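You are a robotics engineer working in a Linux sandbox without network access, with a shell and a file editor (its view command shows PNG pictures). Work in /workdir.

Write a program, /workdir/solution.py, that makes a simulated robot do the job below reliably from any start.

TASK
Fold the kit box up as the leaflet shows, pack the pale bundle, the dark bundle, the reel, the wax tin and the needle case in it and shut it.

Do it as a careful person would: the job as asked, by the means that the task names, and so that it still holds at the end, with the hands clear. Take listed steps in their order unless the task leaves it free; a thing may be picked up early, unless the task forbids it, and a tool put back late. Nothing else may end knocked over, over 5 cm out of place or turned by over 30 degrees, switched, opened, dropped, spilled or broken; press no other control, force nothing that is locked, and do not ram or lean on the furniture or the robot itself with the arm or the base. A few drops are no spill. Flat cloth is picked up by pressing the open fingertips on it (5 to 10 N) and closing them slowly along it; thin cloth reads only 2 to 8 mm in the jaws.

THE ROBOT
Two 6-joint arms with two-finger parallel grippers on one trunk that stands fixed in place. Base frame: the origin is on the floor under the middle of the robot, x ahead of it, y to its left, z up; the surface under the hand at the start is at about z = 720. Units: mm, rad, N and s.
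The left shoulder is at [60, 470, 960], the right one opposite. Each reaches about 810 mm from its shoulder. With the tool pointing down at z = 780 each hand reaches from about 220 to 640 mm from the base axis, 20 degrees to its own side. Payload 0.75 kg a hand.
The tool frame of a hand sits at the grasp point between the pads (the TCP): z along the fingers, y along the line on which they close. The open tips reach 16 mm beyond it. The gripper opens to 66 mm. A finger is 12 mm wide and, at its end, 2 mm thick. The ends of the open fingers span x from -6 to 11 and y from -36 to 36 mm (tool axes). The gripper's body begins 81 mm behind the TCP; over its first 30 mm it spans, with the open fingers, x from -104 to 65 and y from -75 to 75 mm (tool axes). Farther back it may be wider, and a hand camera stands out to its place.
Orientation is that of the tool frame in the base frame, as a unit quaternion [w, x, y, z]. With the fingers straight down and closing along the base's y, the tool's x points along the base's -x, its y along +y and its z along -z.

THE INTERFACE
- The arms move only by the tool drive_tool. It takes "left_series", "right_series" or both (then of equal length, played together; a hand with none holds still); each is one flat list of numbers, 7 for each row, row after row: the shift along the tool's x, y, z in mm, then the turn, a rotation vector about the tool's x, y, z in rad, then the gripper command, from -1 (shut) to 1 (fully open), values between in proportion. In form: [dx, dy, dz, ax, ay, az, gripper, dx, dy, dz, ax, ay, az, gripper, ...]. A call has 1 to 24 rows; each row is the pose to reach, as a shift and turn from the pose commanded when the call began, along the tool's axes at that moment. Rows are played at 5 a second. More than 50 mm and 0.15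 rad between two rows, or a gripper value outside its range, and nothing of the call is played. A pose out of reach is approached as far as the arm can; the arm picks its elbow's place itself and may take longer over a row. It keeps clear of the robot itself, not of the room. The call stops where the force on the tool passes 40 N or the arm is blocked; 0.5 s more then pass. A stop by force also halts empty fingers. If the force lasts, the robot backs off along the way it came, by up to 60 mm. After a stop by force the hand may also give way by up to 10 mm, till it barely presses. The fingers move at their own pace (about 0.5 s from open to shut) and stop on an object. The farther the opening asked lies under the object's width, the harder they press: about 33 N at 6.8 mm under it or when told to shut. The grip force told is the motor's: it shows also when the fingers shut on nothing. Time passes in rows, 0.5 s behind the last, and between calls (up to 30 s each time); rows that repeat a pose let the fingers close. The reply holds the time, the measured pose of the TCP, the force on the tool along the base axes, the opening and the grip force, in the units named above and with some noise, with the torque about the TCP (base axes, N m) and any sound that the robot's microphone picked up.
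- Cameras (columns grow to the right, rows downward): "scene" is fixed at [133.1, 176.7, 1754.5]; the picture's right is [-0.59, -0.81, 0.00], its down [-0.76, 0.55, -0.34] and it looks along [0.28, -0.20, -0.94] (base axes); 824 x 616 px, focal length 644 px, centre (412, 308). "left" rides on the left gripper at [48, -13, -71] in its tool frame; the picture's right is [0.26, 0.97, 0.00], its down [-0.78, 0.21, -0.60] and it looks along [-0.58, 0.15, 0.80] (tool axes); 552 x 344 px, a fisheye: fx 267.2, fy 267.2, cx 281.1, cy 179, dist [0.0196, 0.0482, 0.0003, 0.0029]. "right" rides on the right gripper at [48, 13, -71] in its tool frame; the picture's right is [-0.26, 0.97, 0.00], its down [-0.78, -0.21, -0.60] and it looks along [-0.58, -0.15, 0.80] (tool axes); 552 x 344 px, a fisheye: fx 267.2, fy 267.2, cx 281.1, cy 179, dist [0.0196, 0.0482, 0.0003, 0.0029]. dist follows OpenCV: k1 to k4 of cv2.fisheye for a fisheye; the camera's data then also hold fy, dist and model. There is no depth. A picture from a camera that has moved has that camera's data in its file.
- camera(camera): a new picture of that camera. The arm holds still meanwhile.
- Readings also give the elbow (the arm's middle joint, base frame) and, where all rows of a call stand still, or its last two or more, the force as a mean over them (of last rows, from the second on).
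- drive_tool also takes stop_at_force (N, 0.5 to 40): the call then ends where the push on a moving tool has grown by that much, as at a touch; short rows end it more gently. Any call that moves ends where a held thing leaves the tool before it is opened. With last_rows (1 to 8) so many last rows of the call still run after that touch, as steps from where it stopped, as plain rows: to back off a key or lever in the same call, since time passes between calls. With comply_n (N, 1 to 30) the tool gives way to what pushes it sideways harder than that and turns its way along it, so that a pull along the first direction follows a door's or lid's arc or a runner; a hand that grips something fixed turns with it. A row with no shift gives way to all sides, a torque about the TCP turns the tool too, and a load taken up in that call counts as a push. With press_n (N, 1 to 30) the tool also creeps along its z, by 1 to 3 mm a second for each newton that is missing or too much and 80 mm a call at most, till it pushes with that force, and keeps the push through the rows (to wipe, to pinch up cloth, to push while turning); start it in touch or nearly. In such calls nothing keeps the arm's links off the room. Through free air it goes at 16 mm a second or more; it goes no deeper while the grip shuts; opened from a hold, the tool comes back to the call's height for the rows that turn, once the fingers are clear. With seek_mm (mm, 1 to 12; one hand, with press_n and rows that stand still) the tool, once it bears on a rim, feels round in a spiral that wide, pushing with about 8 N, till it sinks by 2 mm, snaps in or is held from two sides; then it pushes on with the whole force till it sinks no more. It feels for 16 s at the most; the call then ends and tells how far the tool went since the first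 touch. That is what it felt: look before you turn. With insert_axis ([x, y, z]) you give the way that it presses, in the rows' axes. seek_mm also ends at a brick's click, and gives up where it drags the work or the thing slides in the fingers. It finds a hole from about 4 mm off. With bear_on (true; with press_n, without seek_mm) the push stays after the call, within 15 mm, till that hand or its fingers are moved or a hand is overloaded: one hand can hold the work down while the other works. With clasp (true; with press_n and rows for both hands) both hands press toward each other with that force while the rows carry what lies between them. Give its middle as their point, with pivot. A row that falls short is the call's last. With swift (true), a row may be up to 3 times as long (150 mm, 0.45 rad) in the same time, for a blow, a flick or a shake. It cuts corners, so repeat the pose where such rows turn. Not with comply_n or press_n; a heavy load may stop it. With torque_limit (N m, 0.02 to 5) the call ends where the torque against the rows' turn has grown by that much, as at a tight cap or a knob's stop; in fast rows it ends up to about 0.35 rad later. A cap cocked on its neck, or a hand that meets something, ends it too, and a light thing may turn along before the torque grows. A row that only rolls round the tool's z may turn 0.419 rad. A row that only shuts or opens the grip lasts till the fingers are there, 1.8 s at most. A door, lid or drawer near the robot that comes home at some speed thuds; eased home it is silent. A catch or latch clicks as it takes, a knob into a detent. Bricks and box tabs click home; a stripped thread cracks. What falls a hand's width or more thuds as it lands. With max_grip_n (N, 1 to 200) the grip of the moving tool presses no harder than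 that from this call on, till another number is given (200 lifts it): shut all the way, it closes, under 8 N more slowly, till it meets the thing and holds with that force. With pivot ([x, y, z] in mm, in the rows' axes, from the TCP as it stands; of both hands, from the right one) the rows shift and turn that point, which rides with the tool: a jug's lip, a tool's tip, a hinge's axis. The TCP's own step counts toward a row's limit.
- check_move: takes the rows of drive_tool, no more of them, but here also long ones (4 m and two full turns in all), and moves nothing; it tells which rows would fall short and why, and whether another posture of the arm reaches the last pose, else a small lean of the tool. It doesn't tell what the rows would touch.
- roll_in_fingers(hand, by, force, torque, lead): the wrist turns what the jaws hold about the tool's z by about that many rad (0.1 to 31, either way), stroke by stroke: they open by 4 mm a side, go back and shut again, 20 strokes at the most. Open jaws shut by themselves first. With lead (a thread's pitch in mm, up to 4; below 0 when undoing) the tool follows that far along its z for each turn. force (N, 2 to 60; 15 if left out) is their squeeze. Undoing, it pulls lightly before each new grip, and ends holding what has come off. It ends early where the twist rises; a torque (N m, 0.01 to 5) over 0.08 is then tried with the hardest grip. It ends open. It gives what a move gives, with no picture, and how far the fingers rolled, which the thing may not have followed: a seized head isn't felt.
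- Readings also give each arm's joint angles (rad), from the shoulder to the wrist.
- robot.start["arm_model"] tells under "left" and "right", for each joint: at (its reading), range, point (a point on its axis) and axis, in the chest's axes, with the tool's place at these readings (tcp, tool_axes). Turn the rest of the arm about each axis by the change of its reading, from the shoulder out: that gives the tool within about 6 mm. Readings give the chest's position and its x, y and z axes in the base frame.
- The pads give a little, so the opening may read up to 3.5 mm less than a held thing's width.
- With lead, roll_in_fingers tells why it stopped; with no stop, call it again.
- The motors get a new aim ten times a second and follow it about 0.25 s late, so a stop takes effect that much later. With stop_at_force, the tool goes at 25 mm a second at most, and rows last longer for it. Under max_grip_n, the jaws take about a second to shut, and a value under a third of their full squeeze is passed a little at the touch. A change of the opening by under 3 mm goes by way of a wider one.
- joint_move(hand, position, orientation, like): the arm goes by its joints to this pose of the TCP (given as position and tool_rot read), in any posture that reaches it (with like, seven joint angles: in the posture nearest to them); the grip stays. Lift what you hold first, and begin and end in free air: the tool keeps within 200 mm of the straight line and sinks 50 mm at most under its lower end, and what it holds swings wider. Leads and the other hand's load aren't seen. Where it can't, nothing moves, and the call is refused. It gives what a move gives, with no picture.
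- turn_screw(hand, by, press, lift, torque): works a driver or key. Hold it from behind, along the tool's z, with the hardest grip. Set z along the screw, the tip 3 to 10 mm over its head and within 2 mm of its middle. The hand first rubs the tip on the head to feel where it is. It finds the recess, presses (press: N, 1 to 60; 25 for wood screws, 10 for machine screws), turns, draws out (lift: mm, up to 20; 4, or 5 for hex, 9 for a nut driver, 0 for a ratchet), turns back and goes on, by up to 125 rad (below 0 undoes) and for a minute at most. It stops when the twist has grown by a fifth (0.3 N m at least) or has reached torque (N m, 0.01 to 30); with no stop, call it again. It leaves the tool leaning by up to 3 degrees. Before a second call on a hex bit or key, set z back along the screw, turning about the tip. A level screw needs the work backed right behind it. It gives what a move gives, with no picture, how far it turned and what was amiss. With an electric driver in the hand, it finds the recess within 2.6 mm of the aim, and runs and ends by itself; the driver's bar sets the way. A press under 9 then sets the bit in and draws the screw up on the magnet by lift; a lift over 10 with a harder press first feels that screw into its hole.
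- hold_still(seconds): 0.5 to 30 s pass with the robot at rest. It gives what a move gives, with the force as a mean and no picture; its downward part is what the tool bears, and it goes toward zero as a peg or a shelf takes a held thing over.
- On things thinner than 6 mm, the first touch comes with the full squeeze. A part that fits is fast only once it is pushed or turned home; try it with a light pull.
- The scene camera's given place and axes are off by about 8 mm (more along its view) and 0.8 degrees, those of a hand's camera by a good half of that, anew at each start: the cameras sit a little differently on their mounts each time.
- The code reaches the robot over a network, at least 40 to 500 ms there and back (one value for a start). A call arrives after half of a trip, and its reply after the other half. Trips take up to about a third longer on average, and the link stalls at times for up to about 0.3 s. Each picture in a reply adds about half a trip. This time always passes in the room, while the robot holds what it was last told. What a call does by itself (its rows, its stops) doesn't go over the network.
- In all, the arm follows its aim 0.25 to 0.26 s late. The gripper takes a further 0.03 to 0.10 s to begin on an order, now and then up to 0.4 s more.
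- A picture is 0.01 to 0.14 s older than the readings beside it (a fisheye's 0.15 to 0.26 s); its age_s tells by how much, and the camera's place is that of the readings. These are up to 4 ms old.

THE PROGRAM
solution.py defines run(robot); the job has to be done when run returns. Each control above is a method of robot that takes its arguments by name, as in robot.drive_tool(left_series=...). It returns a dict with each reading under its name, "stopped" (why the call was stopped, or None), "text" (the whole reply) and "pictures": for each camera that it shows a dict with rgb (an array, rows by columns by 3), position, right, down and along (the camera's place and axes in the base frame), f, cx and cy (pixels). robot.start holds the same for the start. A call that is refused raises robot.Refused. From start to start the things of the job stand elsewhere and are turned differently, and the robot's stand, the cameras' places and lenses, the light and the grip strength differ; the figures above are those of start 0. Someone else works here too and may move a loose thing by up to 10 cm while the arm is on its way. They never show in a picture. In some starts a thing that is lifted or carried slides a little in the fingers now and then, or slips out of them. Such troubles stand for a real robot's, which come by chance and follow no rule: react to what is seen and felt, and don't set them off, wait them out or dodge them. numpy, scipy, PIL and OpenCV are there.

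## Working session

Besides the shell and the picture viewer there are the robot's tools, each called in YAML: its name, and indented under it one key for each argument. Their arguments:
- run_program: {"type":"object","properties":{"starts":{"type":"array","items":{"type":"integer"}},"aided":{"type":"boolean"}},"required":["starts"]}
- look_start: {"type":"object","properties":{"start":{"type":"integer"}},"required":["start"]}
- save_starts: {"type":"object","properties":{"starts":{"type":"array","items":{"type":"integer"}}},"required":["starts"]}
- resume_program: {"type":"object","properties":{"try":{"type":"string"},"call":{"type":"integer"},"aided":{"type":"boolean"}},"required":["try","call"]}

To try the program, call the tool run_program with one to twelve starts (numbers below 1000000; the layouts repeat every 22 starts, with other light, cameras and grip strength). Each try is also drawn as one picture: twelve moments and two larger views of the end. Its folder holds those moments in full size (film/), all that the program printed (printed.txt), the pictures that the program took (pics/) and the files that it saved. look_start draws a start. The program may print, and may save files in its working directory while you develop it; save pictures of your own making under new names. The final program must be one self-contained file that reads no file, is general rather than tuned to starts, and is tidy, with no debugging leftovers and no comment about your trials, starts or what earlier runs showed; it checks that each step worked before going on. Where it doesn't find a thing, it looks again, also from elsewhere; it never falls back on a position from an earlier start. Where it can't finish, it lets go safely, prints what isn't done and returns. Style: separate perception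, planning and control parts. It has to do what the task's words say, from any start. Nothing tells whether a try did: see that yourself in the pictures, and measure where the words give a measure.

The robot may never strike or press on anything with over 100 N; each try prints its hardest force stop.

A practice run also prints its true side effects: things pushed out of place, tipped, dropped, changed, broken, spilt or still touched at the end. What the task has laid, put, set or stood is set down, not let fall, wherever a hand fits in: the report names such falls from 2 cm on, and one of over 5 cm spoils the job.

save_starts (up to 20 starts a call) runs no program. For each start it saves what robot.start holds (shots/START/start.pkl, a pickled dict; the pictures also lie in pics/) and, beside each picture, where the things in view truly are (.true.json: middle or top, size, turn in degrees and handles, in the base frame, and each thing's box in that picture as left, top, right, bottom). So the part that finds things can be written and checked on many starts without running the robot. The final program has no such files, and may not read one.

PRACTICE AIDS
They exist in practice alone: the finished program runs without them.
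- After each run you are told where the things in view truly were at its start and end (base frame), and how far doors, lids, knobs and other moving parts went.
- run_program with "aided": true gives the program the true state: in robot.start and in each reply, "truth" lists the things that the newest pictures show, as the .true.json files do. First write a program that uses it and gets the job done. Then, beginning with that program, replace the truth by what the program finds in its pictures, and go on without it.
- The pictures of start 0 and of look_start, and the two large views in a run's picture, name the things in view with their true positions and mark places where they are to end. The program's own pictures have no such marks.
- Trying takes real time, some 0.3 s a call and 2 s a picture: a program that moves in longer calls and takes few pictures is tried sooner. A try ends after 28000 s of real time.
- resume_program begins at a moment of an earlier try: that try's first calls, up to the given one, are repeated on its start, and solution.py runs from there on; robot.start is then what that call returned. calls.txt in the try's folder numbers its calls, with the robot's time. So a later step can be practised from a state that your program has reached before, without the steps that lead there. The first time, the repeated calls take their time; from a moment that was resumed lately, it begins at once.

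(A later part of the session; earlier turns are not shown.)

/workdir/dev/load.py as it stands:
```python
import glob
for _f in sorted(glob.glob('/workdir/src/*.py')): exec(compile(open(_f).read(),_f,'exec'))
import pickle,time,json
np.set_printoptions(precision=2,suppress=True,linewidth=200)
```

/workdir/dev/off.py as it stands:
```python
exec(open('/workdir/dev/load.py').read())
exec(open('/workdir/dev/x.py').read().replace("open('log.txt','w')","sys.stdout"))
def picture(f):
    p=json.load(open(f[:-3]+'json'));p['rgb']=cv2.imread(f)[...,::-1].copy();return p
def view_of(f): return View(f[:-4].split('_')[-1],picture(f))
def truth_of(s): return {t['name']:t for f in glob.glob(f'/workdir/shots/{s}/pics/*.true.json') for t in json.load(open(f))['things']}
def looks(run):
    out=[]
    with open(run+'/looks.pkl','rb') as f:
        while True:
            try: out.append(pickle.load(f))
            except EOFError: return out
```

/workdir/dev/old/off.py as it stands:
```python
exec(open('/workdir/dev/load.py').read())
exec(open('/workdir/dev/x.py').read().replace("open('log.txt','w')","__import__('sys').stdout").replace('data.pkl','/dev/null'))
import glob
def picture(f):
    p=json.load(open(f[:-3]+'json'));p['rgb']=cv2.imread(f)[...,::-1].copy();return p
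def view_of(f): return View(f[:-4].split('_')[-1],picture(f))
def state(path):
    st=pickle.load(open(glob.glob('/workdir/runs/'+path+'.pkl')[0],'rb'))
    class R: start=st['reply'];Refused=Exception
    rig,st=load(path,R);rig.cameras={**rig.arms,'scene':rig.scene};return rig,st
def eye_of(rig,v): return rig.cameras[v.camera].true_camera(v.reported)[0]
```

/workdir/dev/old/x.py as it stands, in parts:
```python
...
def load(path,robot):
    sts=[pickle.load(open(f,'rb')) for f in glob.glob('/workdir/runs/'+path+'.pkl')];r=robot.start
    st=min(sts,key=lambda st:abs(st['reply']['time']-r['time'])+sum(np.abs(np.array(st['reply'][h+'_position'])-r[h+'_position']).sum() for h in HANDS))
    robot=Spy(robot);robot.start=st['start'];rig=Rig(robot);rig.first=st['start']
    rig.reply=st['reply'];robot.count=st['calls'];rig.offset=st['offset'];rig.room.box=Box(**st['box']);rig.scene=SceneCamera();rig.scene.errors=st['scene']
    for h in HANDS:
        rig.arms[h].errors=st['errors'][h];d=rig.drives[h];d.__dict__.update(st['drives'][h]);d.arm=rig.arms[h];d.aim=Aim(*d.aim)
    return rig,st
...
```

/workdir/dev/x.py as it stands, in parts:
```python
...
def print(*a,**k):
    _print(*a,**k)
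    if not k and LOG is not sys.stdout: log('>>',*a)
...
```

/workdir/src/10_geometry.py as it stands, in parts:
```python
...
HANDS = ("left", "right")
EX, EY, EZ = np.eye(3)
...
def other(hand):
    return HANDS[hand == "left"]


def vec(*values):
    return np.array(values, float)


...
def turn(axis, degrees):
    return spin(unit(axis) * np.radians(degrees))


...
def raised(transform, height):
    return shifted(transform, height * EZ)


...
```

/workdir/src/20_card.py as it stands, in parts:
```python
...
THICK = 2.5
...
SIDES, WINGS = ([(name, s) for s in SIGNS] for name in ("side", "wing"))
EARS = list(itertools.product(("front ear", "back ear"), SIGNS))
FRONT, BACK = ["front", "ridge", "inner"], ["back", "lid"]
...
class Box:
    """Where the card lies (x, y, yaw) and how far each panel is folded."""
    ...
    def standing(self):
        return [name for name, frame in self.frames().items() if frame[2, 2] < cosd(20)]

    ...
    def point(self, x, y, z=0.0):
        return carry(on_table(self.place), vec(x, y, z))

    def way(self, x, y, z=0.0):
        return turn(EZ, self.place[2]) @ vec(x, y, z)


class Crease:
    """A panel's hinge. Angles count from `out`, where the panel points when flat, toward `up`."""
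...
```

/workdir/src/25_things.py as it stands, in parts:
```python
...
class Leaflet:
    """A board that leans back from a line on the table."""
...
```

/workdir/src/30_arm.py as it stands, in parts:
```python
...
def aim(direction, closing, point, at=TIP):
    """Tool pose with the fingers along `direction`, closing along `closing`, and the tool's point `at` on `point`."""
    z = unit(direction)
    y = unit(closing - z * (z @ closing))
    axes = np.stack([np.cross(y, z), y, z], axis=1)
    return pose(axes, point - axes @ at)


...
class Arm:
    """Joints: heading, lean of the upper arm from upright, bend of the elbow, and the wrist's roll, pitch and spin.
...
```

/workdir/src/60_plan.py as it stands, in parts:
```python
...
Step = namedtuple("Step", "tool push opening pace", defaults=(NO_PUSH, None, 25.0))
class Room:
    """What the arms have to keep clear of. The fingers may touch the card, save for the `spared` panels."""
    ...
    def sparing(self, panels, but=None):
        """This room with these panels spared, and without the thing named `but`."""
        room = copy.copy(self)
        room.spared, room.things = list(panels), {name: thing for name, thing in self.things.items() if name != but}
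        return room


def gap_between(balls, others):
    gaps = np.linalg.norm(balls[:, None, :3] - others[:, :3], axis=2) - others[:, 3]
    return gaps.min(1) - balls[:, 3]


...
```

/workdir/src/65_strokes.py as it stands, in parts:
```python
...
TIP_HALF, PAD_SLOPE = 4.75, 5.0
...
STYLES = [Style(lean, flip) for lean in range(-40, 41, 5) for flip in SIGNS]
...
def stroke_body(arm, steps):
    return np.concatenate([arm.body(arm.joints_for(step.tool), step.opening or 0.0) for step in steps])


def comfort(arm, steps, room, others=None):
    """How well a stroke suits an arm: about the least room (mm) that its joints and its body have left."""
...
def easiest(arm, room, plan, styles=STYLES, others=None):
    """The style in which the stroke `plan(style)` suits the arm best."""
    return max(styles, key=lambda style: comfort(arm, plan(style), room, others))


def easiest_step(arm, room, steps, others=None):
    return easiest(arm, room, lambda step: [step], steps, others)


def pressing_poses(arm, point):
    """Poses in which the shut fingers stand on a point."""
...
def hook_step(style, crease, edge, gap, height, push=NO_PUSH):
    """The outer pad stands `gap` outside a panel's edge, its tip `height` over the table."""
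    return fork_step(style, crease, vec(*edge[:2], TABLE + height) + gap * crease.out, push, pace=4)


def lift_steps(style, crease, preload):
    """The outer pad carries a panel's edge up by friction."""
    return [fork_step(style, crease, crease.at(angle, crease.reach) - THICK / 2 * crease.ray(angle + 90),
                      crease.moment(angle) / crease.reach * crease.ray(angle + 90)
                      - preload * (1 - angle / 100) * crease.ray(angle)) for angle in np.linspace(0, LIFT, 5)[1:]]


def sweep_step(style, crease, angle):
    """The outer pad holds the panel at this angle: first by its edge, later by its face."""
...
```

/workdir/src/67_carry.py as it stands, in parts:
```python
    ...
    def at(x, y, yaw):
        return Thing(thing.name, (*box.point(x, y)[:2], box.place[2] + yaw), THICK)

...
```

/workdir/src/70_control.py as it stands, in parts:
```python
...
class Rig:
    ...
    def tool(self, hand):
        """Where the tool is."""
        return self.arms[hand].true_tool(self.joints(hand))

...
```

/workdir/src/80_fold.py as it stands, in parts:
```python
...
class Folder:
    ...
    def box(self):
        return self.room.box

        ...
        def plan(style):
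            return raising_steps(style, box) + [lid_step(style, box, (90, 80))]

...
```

```bash
cd /workdir; cat > tmp/s2.py <<'E'
exec(open('/workdir/dev/off.py').read())
s=pickle.load(open('shots/0/start.pkl','rb'));arms={h:Arm(h,s) for h in HANDS}
room0=Room();room0.leaflet=Leaflet(vec(640,-600),vec(640,600))
def team(box,hand,plan,holds,panels):
    room0.box=box;room=room0.sparing(n for n in box.standing() if n not in panels);arm,holder=arms[hand],arms[other(hand)]
    style=easiest(arm,room,plan)
    for _ in range(2):
        steps=plan(style);swept=stroke_body(arm,steps+[steps[-1]._replace(tool=raised(steps[-1].tool,60))])
        hold=easiest_step(holder,room,holds,swept);hb=stroke_body(holder,[hold._replace(opening=0.0)]);style=easiest(arm,room,plan,STYLES,hb)
    return '%3.0f/%3.0f L%3d h%2.0f'%(comfort(arm,plan(style),room,hb),comfort(holder,[hold],room,swept),style.lean,np.degrees(np.arccos(-hold.tool[2,2])))
def on(box,h,xs,ys): return [st for x in xs for y in ys for st in pressing_poses(arms[h],box.point(x,y,THICK))]
def cr(box,n,off):
    c=Crease(box,n);c.origin=c.origin+box.way(0,off);return c
def catch(box,h,n,off,holds):
    c=cr(box,n,off);return team(box,h,lambda st:[hook_step(st,c,c.at(0,c.reach),6,0)]+lift_steps(st,c,11)[1::2],holds,[n])
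def sweep(box,h,n,off,holds,a):
    c=cr(box,n,off);return team(box,h,lambda st:[hook_step(st,c,c.at(0,c.reach),6,2)]+[sweep_step(st,c,v) for v in(70,110,a)],holds,[n])
UP={**dict.fromkeys(SIDES,90),**dict.fromkeys(EARS,95),**dict.fromkeys(FRONT,90)}
T={'catch near':lambda p:catch(b:=Box(p),'right',('side',-1),0,on(b,'left',[25],[10])),
'catch far':lambda p:catch(b:=Box(p,{('side',-1):88}),'right',('side',1),-25,on(b,'left',[-15],[0])),
'sweep far':lambda p:sweep(b:=Box(p,{('side',-1):88}),'right',('side',1),-30,on(b,'left',[-45,-20],[15,45]),156),
'sweep near':lambda p:sweep(b:=Box(p),'right',('side',-1),-30,on(b,'left',[45,20],[15,45]),156),
'catch wing-':lambda p:catch(b:=Box(p,UP),'left',('wing',-1),0,on(b,'right',[20],[205])),
'catch wing+':lambda p:catch(b:=Box(p,{**UP,('wing',-1):88}),'left',('wing',1),0,on(b,'right',[-20],[205])),
'sweep wing-':lambda p:sweep(b:=Box(p,UP),'left',('wing',-1),-15,on(b,'right',[25,50],[190]),163),
'sweep wing+':lambda p:sweep(b:=Box(p,{**UP,('wing',-1):88}),'left',('wing',1),-15,on(b,'right',[-25,-50],[190]),163),
'flap':lambda p:sweep(b:=Box(p,{**UP,**dict.fromkeys(WINGS,88)}),'left','flap',0,on(b,'right',[0],[160,185]),103),
}
for n in sys.argv[1:]:
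    for k,f in T.items():
        if k.startswith(n):
            print(k)
            for y in ((20,-10,-40) if 'near' in k or 'far' in k else (-100,-140,-180)): print('  y',y,' | '.join(f'x{x} '+f((x,y,0)) for x in (360,380,400,420)),flush=True)
E
python3 tmp/s2.py catch > tmp/d1.txt & python3 tmp/s2.py sweep flap > tmp/d2.txt; wait; cat tmp/d1.txt tmp/d2.txt
```

```text
catch near
  y 20 x360  -6/  9 L-20 h34 | x380   5/  9 L-20 h34 | x400   9/ 11 L-20 h34 | x420  10/ 12 L-25 h34
  y -10 x360  -6/  6 L-40 h34 | x380   5/  5 L-20 h34 | x400   8/  7 L-20 h34 | x420   9/  9 L-20 h34
  y -40 x360  -4/ 17 L-40 h34 | x380  11/  5 L-15 h44 | x400   9/  6 L-15 h44 | x420  11/  3 L-20 h44
catch far
  y 20 x360   9/ 11 L 35 h22 | x380   4/ 15 L 40 h22 | x400  -4/ 17 L 40 h22 | x420 -17/ 19 L 40 h22
  y -10 x360  14/ 13 L 30 h22 | x380  10/ 15 L 35 h22 | x400   4/ 17 L 40 h22 | x420  -4/ 18 L 40 h22
  y -40 x360  17/ 13 L 30 h22 | x380  15/ 14 L 30 h22 | x400  10/ 15 L 35 h22 | x420   3/ 15 L 40 h22
catch wing-
  y -100 x360   3/  3 L 40 h44 | x380   6/  1 L 35 h44 | x400   6/ -1 L 35 h44 | x420   6/ -3 L 35 h44
  y -140 x360   5/  6 L 40 h44 | x380   7/  3 L 40 h44 | x400   4/  0 L 35 h44 | x420  10/ -6 L 35 h44
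  y -180 x360   2/  7 L 40 h44 | x380   8/  3 L 15 h44 | x400  11/  2 L 20 h44 | x420  12/  0 L 20 h44
catch wing+
  y -100 x360  23/  9 L-25 h34 | x380  21/  8 L-25 h34 | x400  19/  6 L-25 h34 | x420  15/  6 L-30 h44
  y -140 x360  21/ 11 L-25 h34 | x380  19/ 12 L-30 h34 | x400  16/ 11 L-30 h34 | x420  11/ 10 L-35 h34
  y -180 x360  18/  9 L-30 h34 | x380  14/ 10 L-35 h34 | x400   9/ 10 L-35 h34 | x420   3/ 11 L-40 h34
sweep far
  y 20 x360  14/ 24 L 35 h34 | x380   7/ 28 L 40 h34 | x400  -2/ 28 L 40 h34 | x420 -14/ 28 L 40 h34
  y -10 x360  20/ 28 L 30 h34 | x380  14/ 24 L 35 h34 | x400   7/ 24 L 35 h34 | x420  -2/ 27 L 40 h34
  y -40 x360  23/ 16 L 30 h22 | x380  21/ 27 L 30 h34 | x400  14/ 26 L 35 h34 | x420   6/ 23 L 35 h22
sweep near
  y 20 x360  -4/ 18 L-15 h34 | x380  12/  6 L-15 h34 | x400  22/ 22 L-15 h34 | x420  25/ 21 L-15 h34
  y -10 x360  -4/ 33 L-40 h34 | x380  11/  8 L-15 h34 | x400  21/ 18 L-15 h34 | x420  24/ 17 L-15 h34
  y -40 x360  -3/ 30 L-40 h34 | x380   8/ 28 L-40 h34 | x400  19/ 16 L-10 h34 | x420  21/ 13 L-15 h34
sweep wing-
  y -100 x360   5/  3 L 40 h44 | x380   7/  1 L 35 h44 | x400   8/ -1 L 35 h44 | x420   9/ -4 L 35 h44
  y -140 x360   5/  5 L 40 h44 | x380   8/  1 L 40 h44 | x400   6/ -2 L 35 h44 | x420   6/ -3 L 35 h44
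  y -180 x360   2/ -4 L 40 h34 | x380   4/ -4 L 40 h34 | x400   6/ -5 L 40 h34 | x420   7/ -4 L 40 h34
sweep wing+
  y -100 x360   3/ -2 L-35 h44 | x380   4/ -1 L-30 h44 | x400   3/ -1 L-30 h44 | x420   4/ -0 L-30 h34
  y -140 x360   3/ -0 L-30 h44 | x380   3/ -1 L-30 h44 | x400   3/ -2 L-30 h44 | x420   9/ -5 L-35 h44
  y -180 x360   8/ -2 L-35 h44 | x380  11/ -5 L-35 h44 | x400   7/ -4 L-35 h44 | x420  -2/ -2 L-40 h44
flap
  y -100 x360  24/ 11 L  5 h34 | x380  25/ 12 L 10 h34 | x400  26/ 13 L 10 h34 | x420  26/ 12 L 10 h34
  y -140 x360  25/  8 L 10 h34 | x380  26/ 10 L 10 h34 | x400  26/ 12 L 10 h34 | x420  25/ 13 L 15 h34
  y -180 x360  39/  9 L 10 h34 | x380  39/ 10 L 10 h34 | x400  38/ 10 L 10 h34 | x420  35/ 11 L 10 h34
```

```bash
cd /workdir; cat > tmp/s3.py <<'E'
src=open('/workdir/tmp/s2.py').read();exec(src[:src.index('T={')])
w=int(sys.argv[1]);F={**UP,**({('wing',-1):88} if w>0 else {})}
for off,hy in ((20,205),(40,205),(40,225)):
  for kind in('catch','sweep'):
    print(kind,w,'off',off,'hold y',hy)
    for y in (-70,-110,-150): print('  y',y,' | '.join(f'x{x} '+(catch(b:=Box((x,y,0),F),'left',('wing',w),off,on(b,'right',[-w*20,-w*45],[hy])) if kind=='catch' else sweep(b:=Box((x,y,0),F),'left',('wing',w),off,on(b,'right',[-w*25,-w*50],[hy-20,hy]),163)) for x in (375,400)),flush=True)
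E
python3 tmp/s3.py -1 > tmp/d1.txt & python3 tmp/s3.py 1 > tmp/d2.txt; wait; paste tmp/d1.txt tmp/d2.txt | expand -t 70
```

```text
catch -1 off 20 hold y 205                                            catch 1 off 20 hold y 205
  y -70 x375  13/ -1 L 35 h44 | x400   7/ -2 L 35 h44                   y -70 x375  28/  8 L-25 h34 | x400  27/  4 L-25 h44
  y -110 x375  11/ -3 L 35 h34 | x400  13/ -1 L 35 h44                  y -110 x375  28/ 12 L-25 h34 | x400  25/ 13 L-25 h34
  y -150 x375  18/  6 L 10 h44 | x400  10/  2 L 35 h34                  y -150 x375  22/ 15 L-25 h22 | x400  19/ 15 L-30 h22
sweep -1 off 20 hold y 205                                            sweep 1 off 20 hold y 205
  y -70 x375  12/  4 L 35 h34 | x400  15/ -0 L 35 h44                   y -70 x375  27/ 13 L-20 h34 | x400  25/ 10 L-20 h34
  y -110 x375  11/ 11 L 35 h34 | x400  14/ -9 L 35 h34                  y -110 x375  18/ 10 L-30 h22 | x400  16/  9 L-30 h34
  y -150 x375  11/ -2 L 10 h34 | x400  15/ -4 L 15 h34                  y -150 x375  18/ 17 L-30 h22 | x400  16/ 16 L-30 h22
catch -1 off 40 hold y 205                                            catch 1 off 40 hold y 205
  y -70 x375  17/ -9 L 35 h44 | x400  17/ -6 L 30 h44                   y -70 x375  38/  9 L-20 h34 | x400  33/  5 L-25 h44
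  y -110 x375  14/ -3 L 35 h44 | x400  16/ -1 L 10 h44                  y -110 x375  24/ 15 L-30 h34 | x400  32/ 15 L-20 h34
  y -150 x375  21/  6 L  5 h44 | x400  18/  4 L 10 h34                  y -150 x375  29/ 23 L-25 h22 | x400  24/ 21 L-25 h22
sweep -1 off 40 hold y 205                                            sweep 1 off 40 hold y 205
  y -70 x375  17/  8 L 35 h34 | x400  19/  0 L 30 h44                   y -70 x375  38/ 15 L-20 h34 | x400  35/ 12 L-20 h34
  y -110 x375  16/  4 L 35 h44 | x400  15/ 15 L 35 h34                  y -110 x375  26/ 21 L-30 h34 | x400  25/ 21 L-30 h34
  y -150 x375  11/  8 L 35 h34 | x400  14/  5 L 35 h34                  y -150 x375  26/ 24 L-30 h22 | x400  23/ 22 L-30 h22
catch -1 off 40 hold y 225                                            catch 1 off 40 hold y 225
  y -70 x375   9/ -3 L 35 h44 | x400   8/-11 L 35 h44                   y -70 x375  27/  2 L-25 h44 | x400  32/  2 L-20 h44
  y -110 x375  13/  6 L 35 h44 | x400  15/ -6 L 35 h44                  y -110 x375  32/ 12 L-20 h34 | x400  26/ 10 L-25 h44
  y -150 x375  13/  0 L 10 h44 | x400  12/  3 L 35 h44                  y -150 x375  23/ 14 L-25 h22 | x400  21/ 12 L-25 h22
sweep -1 off 40 hold y 225                                            sweep 1 off 40 hold y 225
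  y -70 x375  15/ -0 L 35 h44 | x400  12/ -1 L 35 h44                   y -70 x375  26/  8 L-25 h44 | x400  25/  6 L-25 h44
  y -110 x375  10/  7 L 35 h34 | x400  10/  5 L 35 h34                  y -110 x375  23/ 11 L-30 h34 | x400  24/ 11 L-25 h34
  y -150 x375  11/ 16 L 35 h34 | x400  14/ -9 L 10 h34                  y -150 x375  22/ 11 L-30 h34 | x400  16/ 16 L-30 h34
```

```bash
cd /workdir; cat > tmp/s3.py <<'E'
src=open('/workdir/tmp/s2.py').read();exec(src[:src.index('T={')])
def pressing_poses(arm, point):
    ahead, poses = np.degrees(np.arctan2(*(point - arm.shoulder)[1::-1])), []
    for heading, lean, twist in itertools.product((-60,-40, -20, 0, 20,40), (12, 22, 30,37, 44), range(-150, 151, 25)):
        axes = turn(EZ, ahead + arm.side * heading) @ turn(EY, -lean) @ turn(EZ, twist)
        tool = aim(-axes[:, 2], axes[:, 1], point)
        poses.append(raised(tool, TIP_HALF * abs(tool[2, 0]) + 2 * abs(tool[2, 1])))
    return [Step(tool, opening=0.0) for tool in poses]
def team(box,hand,plan,holds,panels):
    room0.box=box;room=room0.sparing(n for n in box.standing() if n not in panels);arm,holder=arms[hand],arms[other(hand)]
    top=lambda xs,k,n:sorted(xs,key=lambda x:-k(x))[:n]
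    styles=top(STYLES,lambda s:comfort(arm,plan(s),room),12);holds=top(holds,lambda h:comfort(holder,[h],room),60)
    A=[(comfort(arm,plan(s),room),stroke_body(arm,plan(s)+[plan(s)[-1]._replace(tool=raised(plan(s)[-1].tool,60))]),s) for s in styles]
    B=[(comfort(holder,[h],room),stroke_body(holder,[h]),h) for h in holds]
    best=max(((min(a[0],b[0],(g:=gap_between(a[1],b[1]).min())-30),a,b,g) for a in A for b in B),key=lambda r:r[0]);_,a,b,g=best
    return '%3.0f/%3.0f g%3.0f L%3d h%2.0f'%(a[0],b[0],g,a[2].lean,np.degrees(np.arccos(-b[2].tool[2,2])))
w=int(sys.argv[1]);F={**UP,**({('wing',-1):88} if w>0 else {})};t=time.time()
for off,hy in ((35,195),):
  for kind in('catch','sweep'):
    print(kind,w,'off',off,'hold y',hy)
    for y in (-70,-100,-130): print('  y',y,' | '.join(f'x{x} '+(catch(b:=Box((x,y,0),F),'left',('wing',w),off,on(b,'right',[-w*20,-w*45],[hy,hy+15])) if kind=='catch' else sweep(b:=Box((x,y,0),F),'left',('wing',w),off,on(b,'right',[-w*25,-w*50],[hy-20,hy]),163)) for x in (375,400)),flush=True)
print(time.time()-t)
E
python3 tmp/s3.py -1 > tmp/d1.txt & python3 tmp/s3.py 1 > tmp/d2.txt; wait; paste tmp/d1.txt tmp/d2.txt | expand -t 80
```

```text
catch -1 off 35 hold y 195                                                      catch 1 off 35 hold y 195
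  y -70 x375  17/  8 g 45 L 35 h37 | x400  37/  1 g 33 L  0 h37                   y -70 x375  46/ 16 g 59 L-15 h37 | x400  39/ 12 g 60 L-15 h37
  y -100 x375  15/ 16 g 44 L 35 h30 | x400  23/ 10 g 40 L 10 h37                  y -100 x375  37/ 21 g 54 L-25 h30 | x400  33/ 19 g 51 L-25 h30
  y -130 x375  16/ 18 g 47 L 10 h30 | x400  41/ 14 g 44 L  5 h37                  y -130 x375  28/ 29 g 58 L-30 h30 | x400  25/ 25 g 55 L-30 h30
sweep -1 off 35 hold y 195                                                      sweep 1 off 35 hold y 195
  y -70 x375  18/ 15 g 64 L 35 h37 | x400  37/  4 g 34 L  0 h44                   y -70 x375  40/ 20 g 56 L-25 h30 | x400  40/ 16 g 49 L-20 h30
  y -100 x375  16/ 21 g 67 L 35 h30 | x400  36/ 10 g 42 L  0 h37                  y -100 x375  38/ 26 g 57 L-25 h30 | x400  34/ 24 g 57 L-25 h30
  y -130 x375  16/ 25 g 50 L 10 h30 | x400  27/ 20 g 47 L 10 h30                  y -130 x375  36/ 28 g 62 L-25 h22 | x400  30/ 27 g 61 L-25 h30
54.454567432403564                                                              71.2955150604248
```

```bash
cd /workdir; awk '/^== raise the front wall 1/,/^== bring/' runs/040_start131/log.txt | cut -c1-165 | grep -v "press \|^>>" | sed -E 's/ +/ /g'; awk '/^== fold wing \+1 1/,/^== raise/' runs/040_start131/log.txt | cut -c1-165 | grep -v "press \|^>>"| sed -E 's/ +/ /g'
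```

```text
== raise the front wall 1 t=969 #552
 right Style(lean=-15, flip=-1) holder lean 34.0 [-0.7 24.5 4.9]
 catch_edge r [ -3.7 -167.2 4.5] lag [ 0.9 -0.2 -0.2] F [-8 -7 19] w 66.0 | H [ 0.4 -0.2 -0.2] #562 
 catch_edge r [ -4.3 -162. 5.1] lag [-0.6 3.8 0.6] F [ -5 -16 15] w 66.0 | H [ 0.2 -0.3 -0.1] #563 
 catch_edge r [ -4.1 -160.2 5.1] lag [ 0.2 0.3 -0. ] F [ -3 -17 16] w 66.1 | H [ 0.3 -0.2 -0.1] #564 
 catch_edge r [ -7.1 -111.7 86. ] lag [-3. 6.6 -2. ] F [-8 -8 1] w 66.0 | H [ 0.2 -0.2 0. ] #565 
 catch_edge r [ -5. -171.5 32.3] lag [-0.5 -0.5 -2.4] F [1 1 2] w 66.0 | H [ 0.1 -0.1 0.1] #566 
 glance t=1002 #568 [395.5 2.8 -5.9] 
 catch_edge r [ -2.9 -166.8 4.8] lag [1.7 0.2 0.1] F [-9 -8 20] w 66.0 | H [ 0.3 -0.1 -0. ] #569 
 catch_edge r [ -2.2 -165.1 4.8] lag [0.7 0.2 0. ] F [ -5 -16 18] w 66.0 | H [ 0.4 -0.2 -0.2] #570 
 catch_edge r [ -1.3 -159.6 5.2] lag [0.8 3.9 0.4] F [ -6 -18 15] w 66.0 | H [ 0.3 -0.2 -0.1] #571 
 catch_edge r [ -2.1 -114.4 87. ] lag [-0.7 3.3 -1. ] F [ -8 -10 2] w 66.0 | H [ 0.2 -0.1 -0. ] #572 
 catch_edge r [ -4.5 -172.1 32.7] lag [ 0.1 -1.1 -2. ] F [1 1 4] w 66.0 | H [ 0.2 -0.2 0. ] #573 
 glance t=1013 #575 [395.6 2.9 -5.8] front=13 ridge=8
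 raise_fron r [ -3.5 -161.1 19.7] lag [ 1. 1.3 -0.6] F [-5 -5 4] w 66.0 | H [ 0.3 -0.2 -0.1] #576 
 raise_fron r [ -3.4 -114.1 71.5] lag [ 1.2 2.3 -0.9] F [-7 -9 2] w 66.0 | H [ 0.3 -0.2 -0.1] #577 
 raise_fron r [ -4.6 -75. 91.8] lag [-0. 1.5 -0.2] F [ -8 -11 1] w 30.1 | H [ 0.3 -0.2 0. ] #578 
 raise_fron r [ -4.5 -53.6 88.7] lag [ 0.1 -0.1 0.3] F [ -9 -13 2] w 30.4 | H [ 0.3 -0.1 0. ] #579 
 raise_fron r [ -5.5 -142.4 40.6] lag [-0.9 0.5 -2.5] F [1 2 3] w 66.0 | H [ 0.4 -0.2 -0. ] #580 
## t=1049 #594 [395.4 3.4 -5.9] front=43 ridge=10 sL=88 feL=89 beL=88 sR=88 feR=88 beR=86
== roll the front wall over 1 t=1049 #594
 right Style(lean=0, flip=1) holder lean 34.0 [-0.1 60.7 3.1]
 roll_over r [ 2.4 -141.4 80.7] lag [ 2.4 1.7 -0.1] F [-6 -6 2] w 65.9 | H [ 0.1 0. -0.2] #608 ridge=13 front=71
 roll_over r [ 1.7 -88. 73.1] lag [ 1.7 -0.4 0.1] F [-6 -9 5] w 65.8 | H [ 0.2 0.1 -0.2] #610 inner=13 ridge=34 front=90 feR=90
 roll_over r [ 1.9 -78.3 58.7] lag [1.9 1.8 0.3] F [-4 -7 6] w 66.0 | H [ 0.3 -0.1 -0.2] #612 ridge=57 inner=13 front=90 feR=90
 roll_over r [ 2.1 -75.4 47.3] lag [2.1 2.8 0.3] F [-3 -5 7] w 66.0 | H [ 0.3 -0.1 -0.2] #614 ridge=73 inner=13 front=90
 roll_over r [ 0.9 -78.7 36. ] lag [ 0.9 1.6 -1. ] F [-4 -5 5] w 66.0 | H [ 0.3 -0.1 -0.2] #616 ridge=93 front=89 inner=12
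 roll_over r [ 0.8 -84.4 27.5] lag [0.8 2.4 1.3] F [-4 -2 5] w 66.0 | H [ 0.3 -0.1 -0.2] #618 ridge=97 front=88 inner=28 sR=90
 roll_over r [ 1.1 -96.8 18.3] lag [ 1.1 -2.8 -2.6] F [-6 -6 5] w 66.0 | H [ 0.3 -0. -0.2] #620 front=89 ridge=97 inner=58 sR=90
 roll_over r [ 0.5 -94.7 13.4] lag [ 0.5 -0.8 1.1] F [-5 -7 5] w 66.0 | H [ 0.3 -0. -0.1] #622 front=89 inner=61 ridge=97 sR=90
 roll_over r [ 0. -94.1 4.9] lag [ 0. -0.1 0.1] F [-5 -7 10] w 65.6 | H [ 0.4 -0. -0.1] #624 front=89 inner=62 ridge=97 sR=90
 roll_over r [ 0.2 -95.3 5.3] lag [ 0.2 0.6 -0.5] F [ 8 20 -6] w 66.0 | H [ 0.3 -0.3 -0.1] #626 front=89 inner=63 ridge=96 sR=90
 roll_over r [ -1. -104.1 6.6] lag [-1. -1.1 0.3] F [ 6 22 -6] w 66.0 | H [-0. -1.2 -0.3] #628 front=89 inner=91 ridge=78 sR=90
 roll_over r [ -0.6 -114.4 6.6] lag [-0.6 -5.4 -0.2] F [ 5 22 -8] w 66.1 | H [-0.1 -1.6 -0.2] #630 front=90 inner=109 ridge=72 sR=90
 roll_over r [ -0.7 -114.5 6.4] lag [-0.7 -2.2 -0.4] F [ 8 28 -9] w 66.1 | H [-0.2 -1.8 -0.1] #632 front=90 inner=108 ridge=72 sR=90
 roll_over r [ -0.8 -114.3 6.1] lag [-0.8 -2. -0.7] F [ 7 17 -6] w 66.0 | H [ 0.2 -1.9 -0.2] #634 front=90 inner=108 ridge=72 sR=90
 roll_over r [ 3.4 -105.5 6.4] lag [4.2 0.8 0.2] F [ -7 -10 2] w 66.0 | H [ 0.3 -2.2 -0.2] #636 inner=102 ridge=77 sR=90
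## t=1117 #649 [394.1 1.9 -6.6] front=90 ridge=78 inner=101 sL=90 feL=90 beL=88 sR=90 feR=90 beR=86
== seat the tabs 1 t=1117 #649
 !! 656 drive_tool ['heard: click, click']
 seat_tabs r [ 0.4 -84.2 53.7] lag [ 0.2 -0.5 -0.4] F [ 0 -2 19] w 0.0 #658 
 seat_tabs r [ 0.5 -84.3 53.5] lag [ 0.3 -0.6 -0.6] F [ 3 5 25] w 0.0 #659 
## t=1149 #670 [393.5 -0.2 -6.8] front=89 ridge=90 inner=89 sL=90 feL=90 beL=88 sR=90 feR=90 beR=86
== bring the card within reach 4 t=1149 #670
== fold wing +1 1 t=1292 #760
 left Style(lean=-35, flip=-1) holder lean 44.0 [-50.9 190.5 4.7]
 catch_edge l [ 93.4 201.8 6.3] lag [-0.6 0.7 0.2] F [-13 7 19] w 64.3 | H [ 0.5 -0. -0.3] #775 
 catch_edge l [ 86.8 202.2 6.7] lag [-5.1 0.4 0.4] F [14 -2 0] w 66.0 | H [ 0.4 0.2 -0.3] #776 
 catch_edge l [ 55.8 189.3 31.5] lag [-20.7 -13. -4.6] F [11 -5 -7] w 66.0 | H [ 0.2 1.1 -0.4] #777 
 catch_edge l [ 97.8 206.4 34.8] lag [-0.2 5.3 -1.3] F [-11 4 3] w 66.0 | H [ 0.1 1.1 -0.5] #778 
 glance t=1326 #780 [383.7 -62.9 -3.8] wR=10
 sweep l [ 94.2 201.8 8.4] lag [0.9 0.7 0.2] F [ 3 -1 4] w 66.0 | H [ 0.1 1.1 -0.5] #781 
 sweep l [ 78.1 199.6 24.9] lag [ 0.8 -1.5 2. ] F [17 -5 -8] w 66.0 | H [-0.1 1.1 -0.5] #782 
 sweep l [ 59.3 200.1 38.5] lag [-1.8 -1. 1.9] F [13 -3 -4] w 47.0 | H [-0.2 1.3 -0.5] #783 
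 sweep l [ 45.8 200.5 32.8] lag [-3.4 -0.6 0.3] F [11 -4 0] w 26.8 | H [-0.1 1.3 -0.4] #784 
 sweep l [ 36.3 206.5 12.3] lag [ 4.1 5.4 -4.2] F [ 3 -1 6] w 26.5 | H [-0.2 1. -0.5] #785 
 sweep l [ 36.1 206.2 11.3] lag [ 3.8 5.1 -5.1] F [1 1 5] w 26.9 | H [-0.3 1.1 -0.4] #786 
 sweep l [ 60.1 205.8 36.8] lag [-0.6 4.7 0.1] F [-9 4 3] w 45.6 | H [-0.3 1.2 -0.5] #787 
## t=1364 #800 [383.8 -63.1 -3.5] front=89 ridge=90 inner=89 sL=90 feL=90 beL=88 wL=87 sR=90 feR=90 beR=68 wR=92
== fold the flap 1 t=1364 #800
 left Style(lean=25, flip=1) holder lean 34.0 [ -1.4 159. 3.8]
 catch_edge l [ -1.9 316.2 5. ] lag [ 2.4 0.2 -0.4] F [-8 4 17] w 65.5 | H [-0.7 -1.3 -0.3] #812 
 catch_edge l [ -1.6 309.9 5.4] lag [ 0.3 -4.8 0.4] F [-7 13 16] w 66.0 | H [-0.8 -1.4 -0.4] #813 
 catch_edge l [ -1.5 296.3 34. ] lag [ 0.1 -3.7 0.5] F [ 2 2 -5] w 65.6 | H [-0.8 -1.3 -0.4] #814 
 catch_edge l [ -1.9 319. 35. ] lag [ 2.4 -1. -0.5] F [11 -4 -6] w 65.6 | H [-1. -1.5 -0.2] #815 
 glance t=1391 #817 [382.4 -65.1 -3.6] flap=13
 sweep l [ -2.9 313.6 6.8] lag [ 1.4 -1.3 -0.6] F [-8 3 4] w 65.6 | H [-0.8 -1.6 -0.4] #818 
 sweep l [ -3.1 306.2 15.1] lag [ 1.2 2.8 -1.3] F [-2 9 -4] w 66.0 | H [-0.9 -1.7 -0.4] #819 
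 sweep l [ -3.3 288.4 31.7] lag [ 1. -5.8 3.2] F [ 5 2 -5] w 61.6 | H [-0.8 -2.3 -0.5] #820 
 sweep l [ -4.9 281.7 34. ] lag [-0.6 -3.1 -0.6] F [-3 4 -3] w 47.3 | H [-0.7 -2.2 -0.5] #821 
 sweep l [ -4.4 278.9 33.7] lag [-0.1 -0.1 -0.5] F [-6 6 6] w 33.6 | H [-0.7 -2.2 -0.5] #822 
 sweep l [ -4.3 278.6 32.5] lag [-0. -0.4 -1.7] F [-8 8 6] w 33.6 | H [-0.7 -2.3 -0.5] #823 
 sweep l [ -1.3 297.6 24.2] lag [ 3. 1.1 -0.8] F [ 2 -1 3] w 66.0 | H [-0.6 -2.2 -0.5] #824 
## t=1426 #837 [381.3 -66.5 -3.8] front=89 ridge=90 inner=89 flap=54 sL=90 feL=90 beL=88 wL=87 sR=90 feR=90 beR=68 wR=92
== raise the back wall 1 t=1426 #837
```

```bash
cd /workdir; awk '/^== pack the pale bundle 1/,/^== shut/' runs/040_start131/log.txt | cut -c1-165 | grep -v "carry "| sed -E 's/ +/ /g'; grep -B14 "not in the jaws" runs/040_start127/log.txt | cut -c1-150| sed -E 's/ +/ /g'; grep -h "^>>" runs/040_*/log.txt | sed -E 's/\(the readings.*//; s/row [0-9]+//; s/at [0-9]+ N//' | sort | uniq -c | sort -rn | cut -c1-170
```

```text
== pack the pale bundle 1 t=1855 #1082
 thing pale bundle [455.4 413. 75. ] 0.0
 left ease 4 lean 15 width 25 [455.4 413. 75. ] -> [429.3 -19.2 90.3]
 thing pale bundle [429.8 -20. 91. ] 3.0 local [38.5 41.1]
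== pack the dark bundle 1 t=1898 #1105
 thing dark bundle [673.6 225.2 263. ] 0.0
 left ease 10 lean 35 width 51 [673.6 225.2 263. ] -> [532. 332. 180.]
 thing dark bundle [532.5 333.1 180. ] 0.0
 thing dark bundle [532.5 333.1 180. ] 0.0
 left ease 5 lean 0 width 25 [532.5 333.1 180. ] -> [353.3 -19.5 90.3]
 thing dark bundle [355.8 -17.1 90. ] 3.0 local [-35.5 44.4]
== pack the reel 1 t=1972 #1149
 thing reel [ 606. -399.9 139. ] 0.0
 right ease 10 lean 15 width 48 [ 606. -399.9 20. ] -> [424.6 -90.2 315.3]
 thing reel [421.8 -88. 74. ] 3.0 local [ 30.2 -26.8]
== pack the wax tin 1 t=2016 #1172
 thing wax tin [ 328. -325.1 151. ] 0.0
 right ease 11 lean 0 width 46 [ 328. -325.1 20. ] -> [358.6 -90.5 405.3]
 thing wax tin [355.8 -93.1 176. ] 3.0 local [-35.8 -31.6]
== pack the needle case 1 t=2051 #1192
 thing needle case [ 270. -399.1 -69. ] 0.0
 right ease 34 lean 25 width 22 [ 270. -399.1 -69. ] -> [ 310. -380. 30.]
 thing needle case [ 309. -381.1 30. ] 0.0
 thing needle case [ 309. -381.1 30. ] 0.0
 right ease -2 lean 0 width 22 [ 309. -381.1 30. ] -> [391.4 -34.3 90.3]
 thing needle case [390.8 -33. 90. ] 3.0 local [-0.6 28.3]
== shut the lid 1 t=2118 #1234
 carry l [ 139. -287.7 44. ] lag [2. 1.7 2. ] F [-2 0 3] w 49.0 #142 
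 carry l [ 138.4 -287.1 6.4] lag [ 1.4 2.2 -1.6] F [7 2 4] w 49.0 #147 
 carry l [ 136.6 -290.1 9.4] lag [-0.4 -0.8 1.4] F [0 0 0] w 24.3 #149 
 carry l [ 147.4 -306. 41.4] lag [-1.6 -0.6 1.4] F [-1 1 3] w 24.3 #150 
 carry l [ 150.9 -305. 9.3] lag [1.9 0.4 1.3] F [ 7 1 10] w 24.3 #155 
 carry l [ 150.9 -306. 6.2] lag [ 1.9 -0.6 -1.8] F [5 1 3] w 31.3 #156 
 carry l [ 147.5 -305. 108. ] lag [-1.5 0.4 -2. ] F [-1 0 -6] w 66.0 #157 
 thing dark bundle [458.3 314. 180.8] 0.0
== put the reel aside 1 t=297 #160
 thing reel [ 473. -341.1 -74.2] 0.0
 right ease 45 lean 0 width 48 [ 473. -341.1 20. ] -> [ 508. -374. 30.]
 carry r [-222.4 235.2 39.8] lag [ 0.2 1.1 -2.2] F [ 0 -1 4] w 66.0 #164 
 carry r [-220.9 235.8 8.2] lag [1.7 1.6 0.2] F [4 5 4] w 66.0 #169 
 carry r [-221.8 233.6 8.1] lag [ 0.8 -0.5 0.1] F [4 5 3] w 0.0 #171 
>> Setback (put the reel aside): the reel is not in the jaws
     11 >> Setback (bring the card within reach): a move was cut short: stopped in  (left hand): the force on the tool passed its limit  
      8 >> Setback (fold side +1): a move was cut short: out of reach
      7 >> Setback (raise the back wall): a move was cut short: stopped in  (left hand): the force on the tool passed its limit  
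      4 >> Setback (pack the pale bundle): the pale bundle is not in the jaws
      4 >> Setback (pack the pale bundle): a move was cut short: stopped in  (right hand): the force on the tool passed its limit  
      4 >> Setback (fold side -1): a move was cut short: out of reach
      3 >> Setback (shut the lid): a move was cut short: stopped in  (left hand): the force on the tool passed its limit  
      2 >> Setback (pack the pale bundle): no bare spot for the pale bundle
      1 >> Setback (put the reel aside): the reel is not in the jaws
      1 >> Setback (fold wing -1): a move was cut short: stopped in  (left hand): the force on the tool passed its limit  
      1 >> Setback (fold side -1): a move was cut short: stopped in  (right hand): the force on the tool passed its limit  
      1 >> Setback (fold front ear -1): a move was cut short: stopped in  (left hand): the force on the tool passed its limit  
      1 >> Setback (fold front ear +1): a move was cut short: stopped in  (left hand): the force on the tool passed its limit  
      1 >> Setback (fold back ear +1): a move was cut short: stopped in  (left hand): the held thing left the tool; the commanded pose is now the measured one
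      1 >> Setback (bring the card within reach): a move was cut short: out of reach
```

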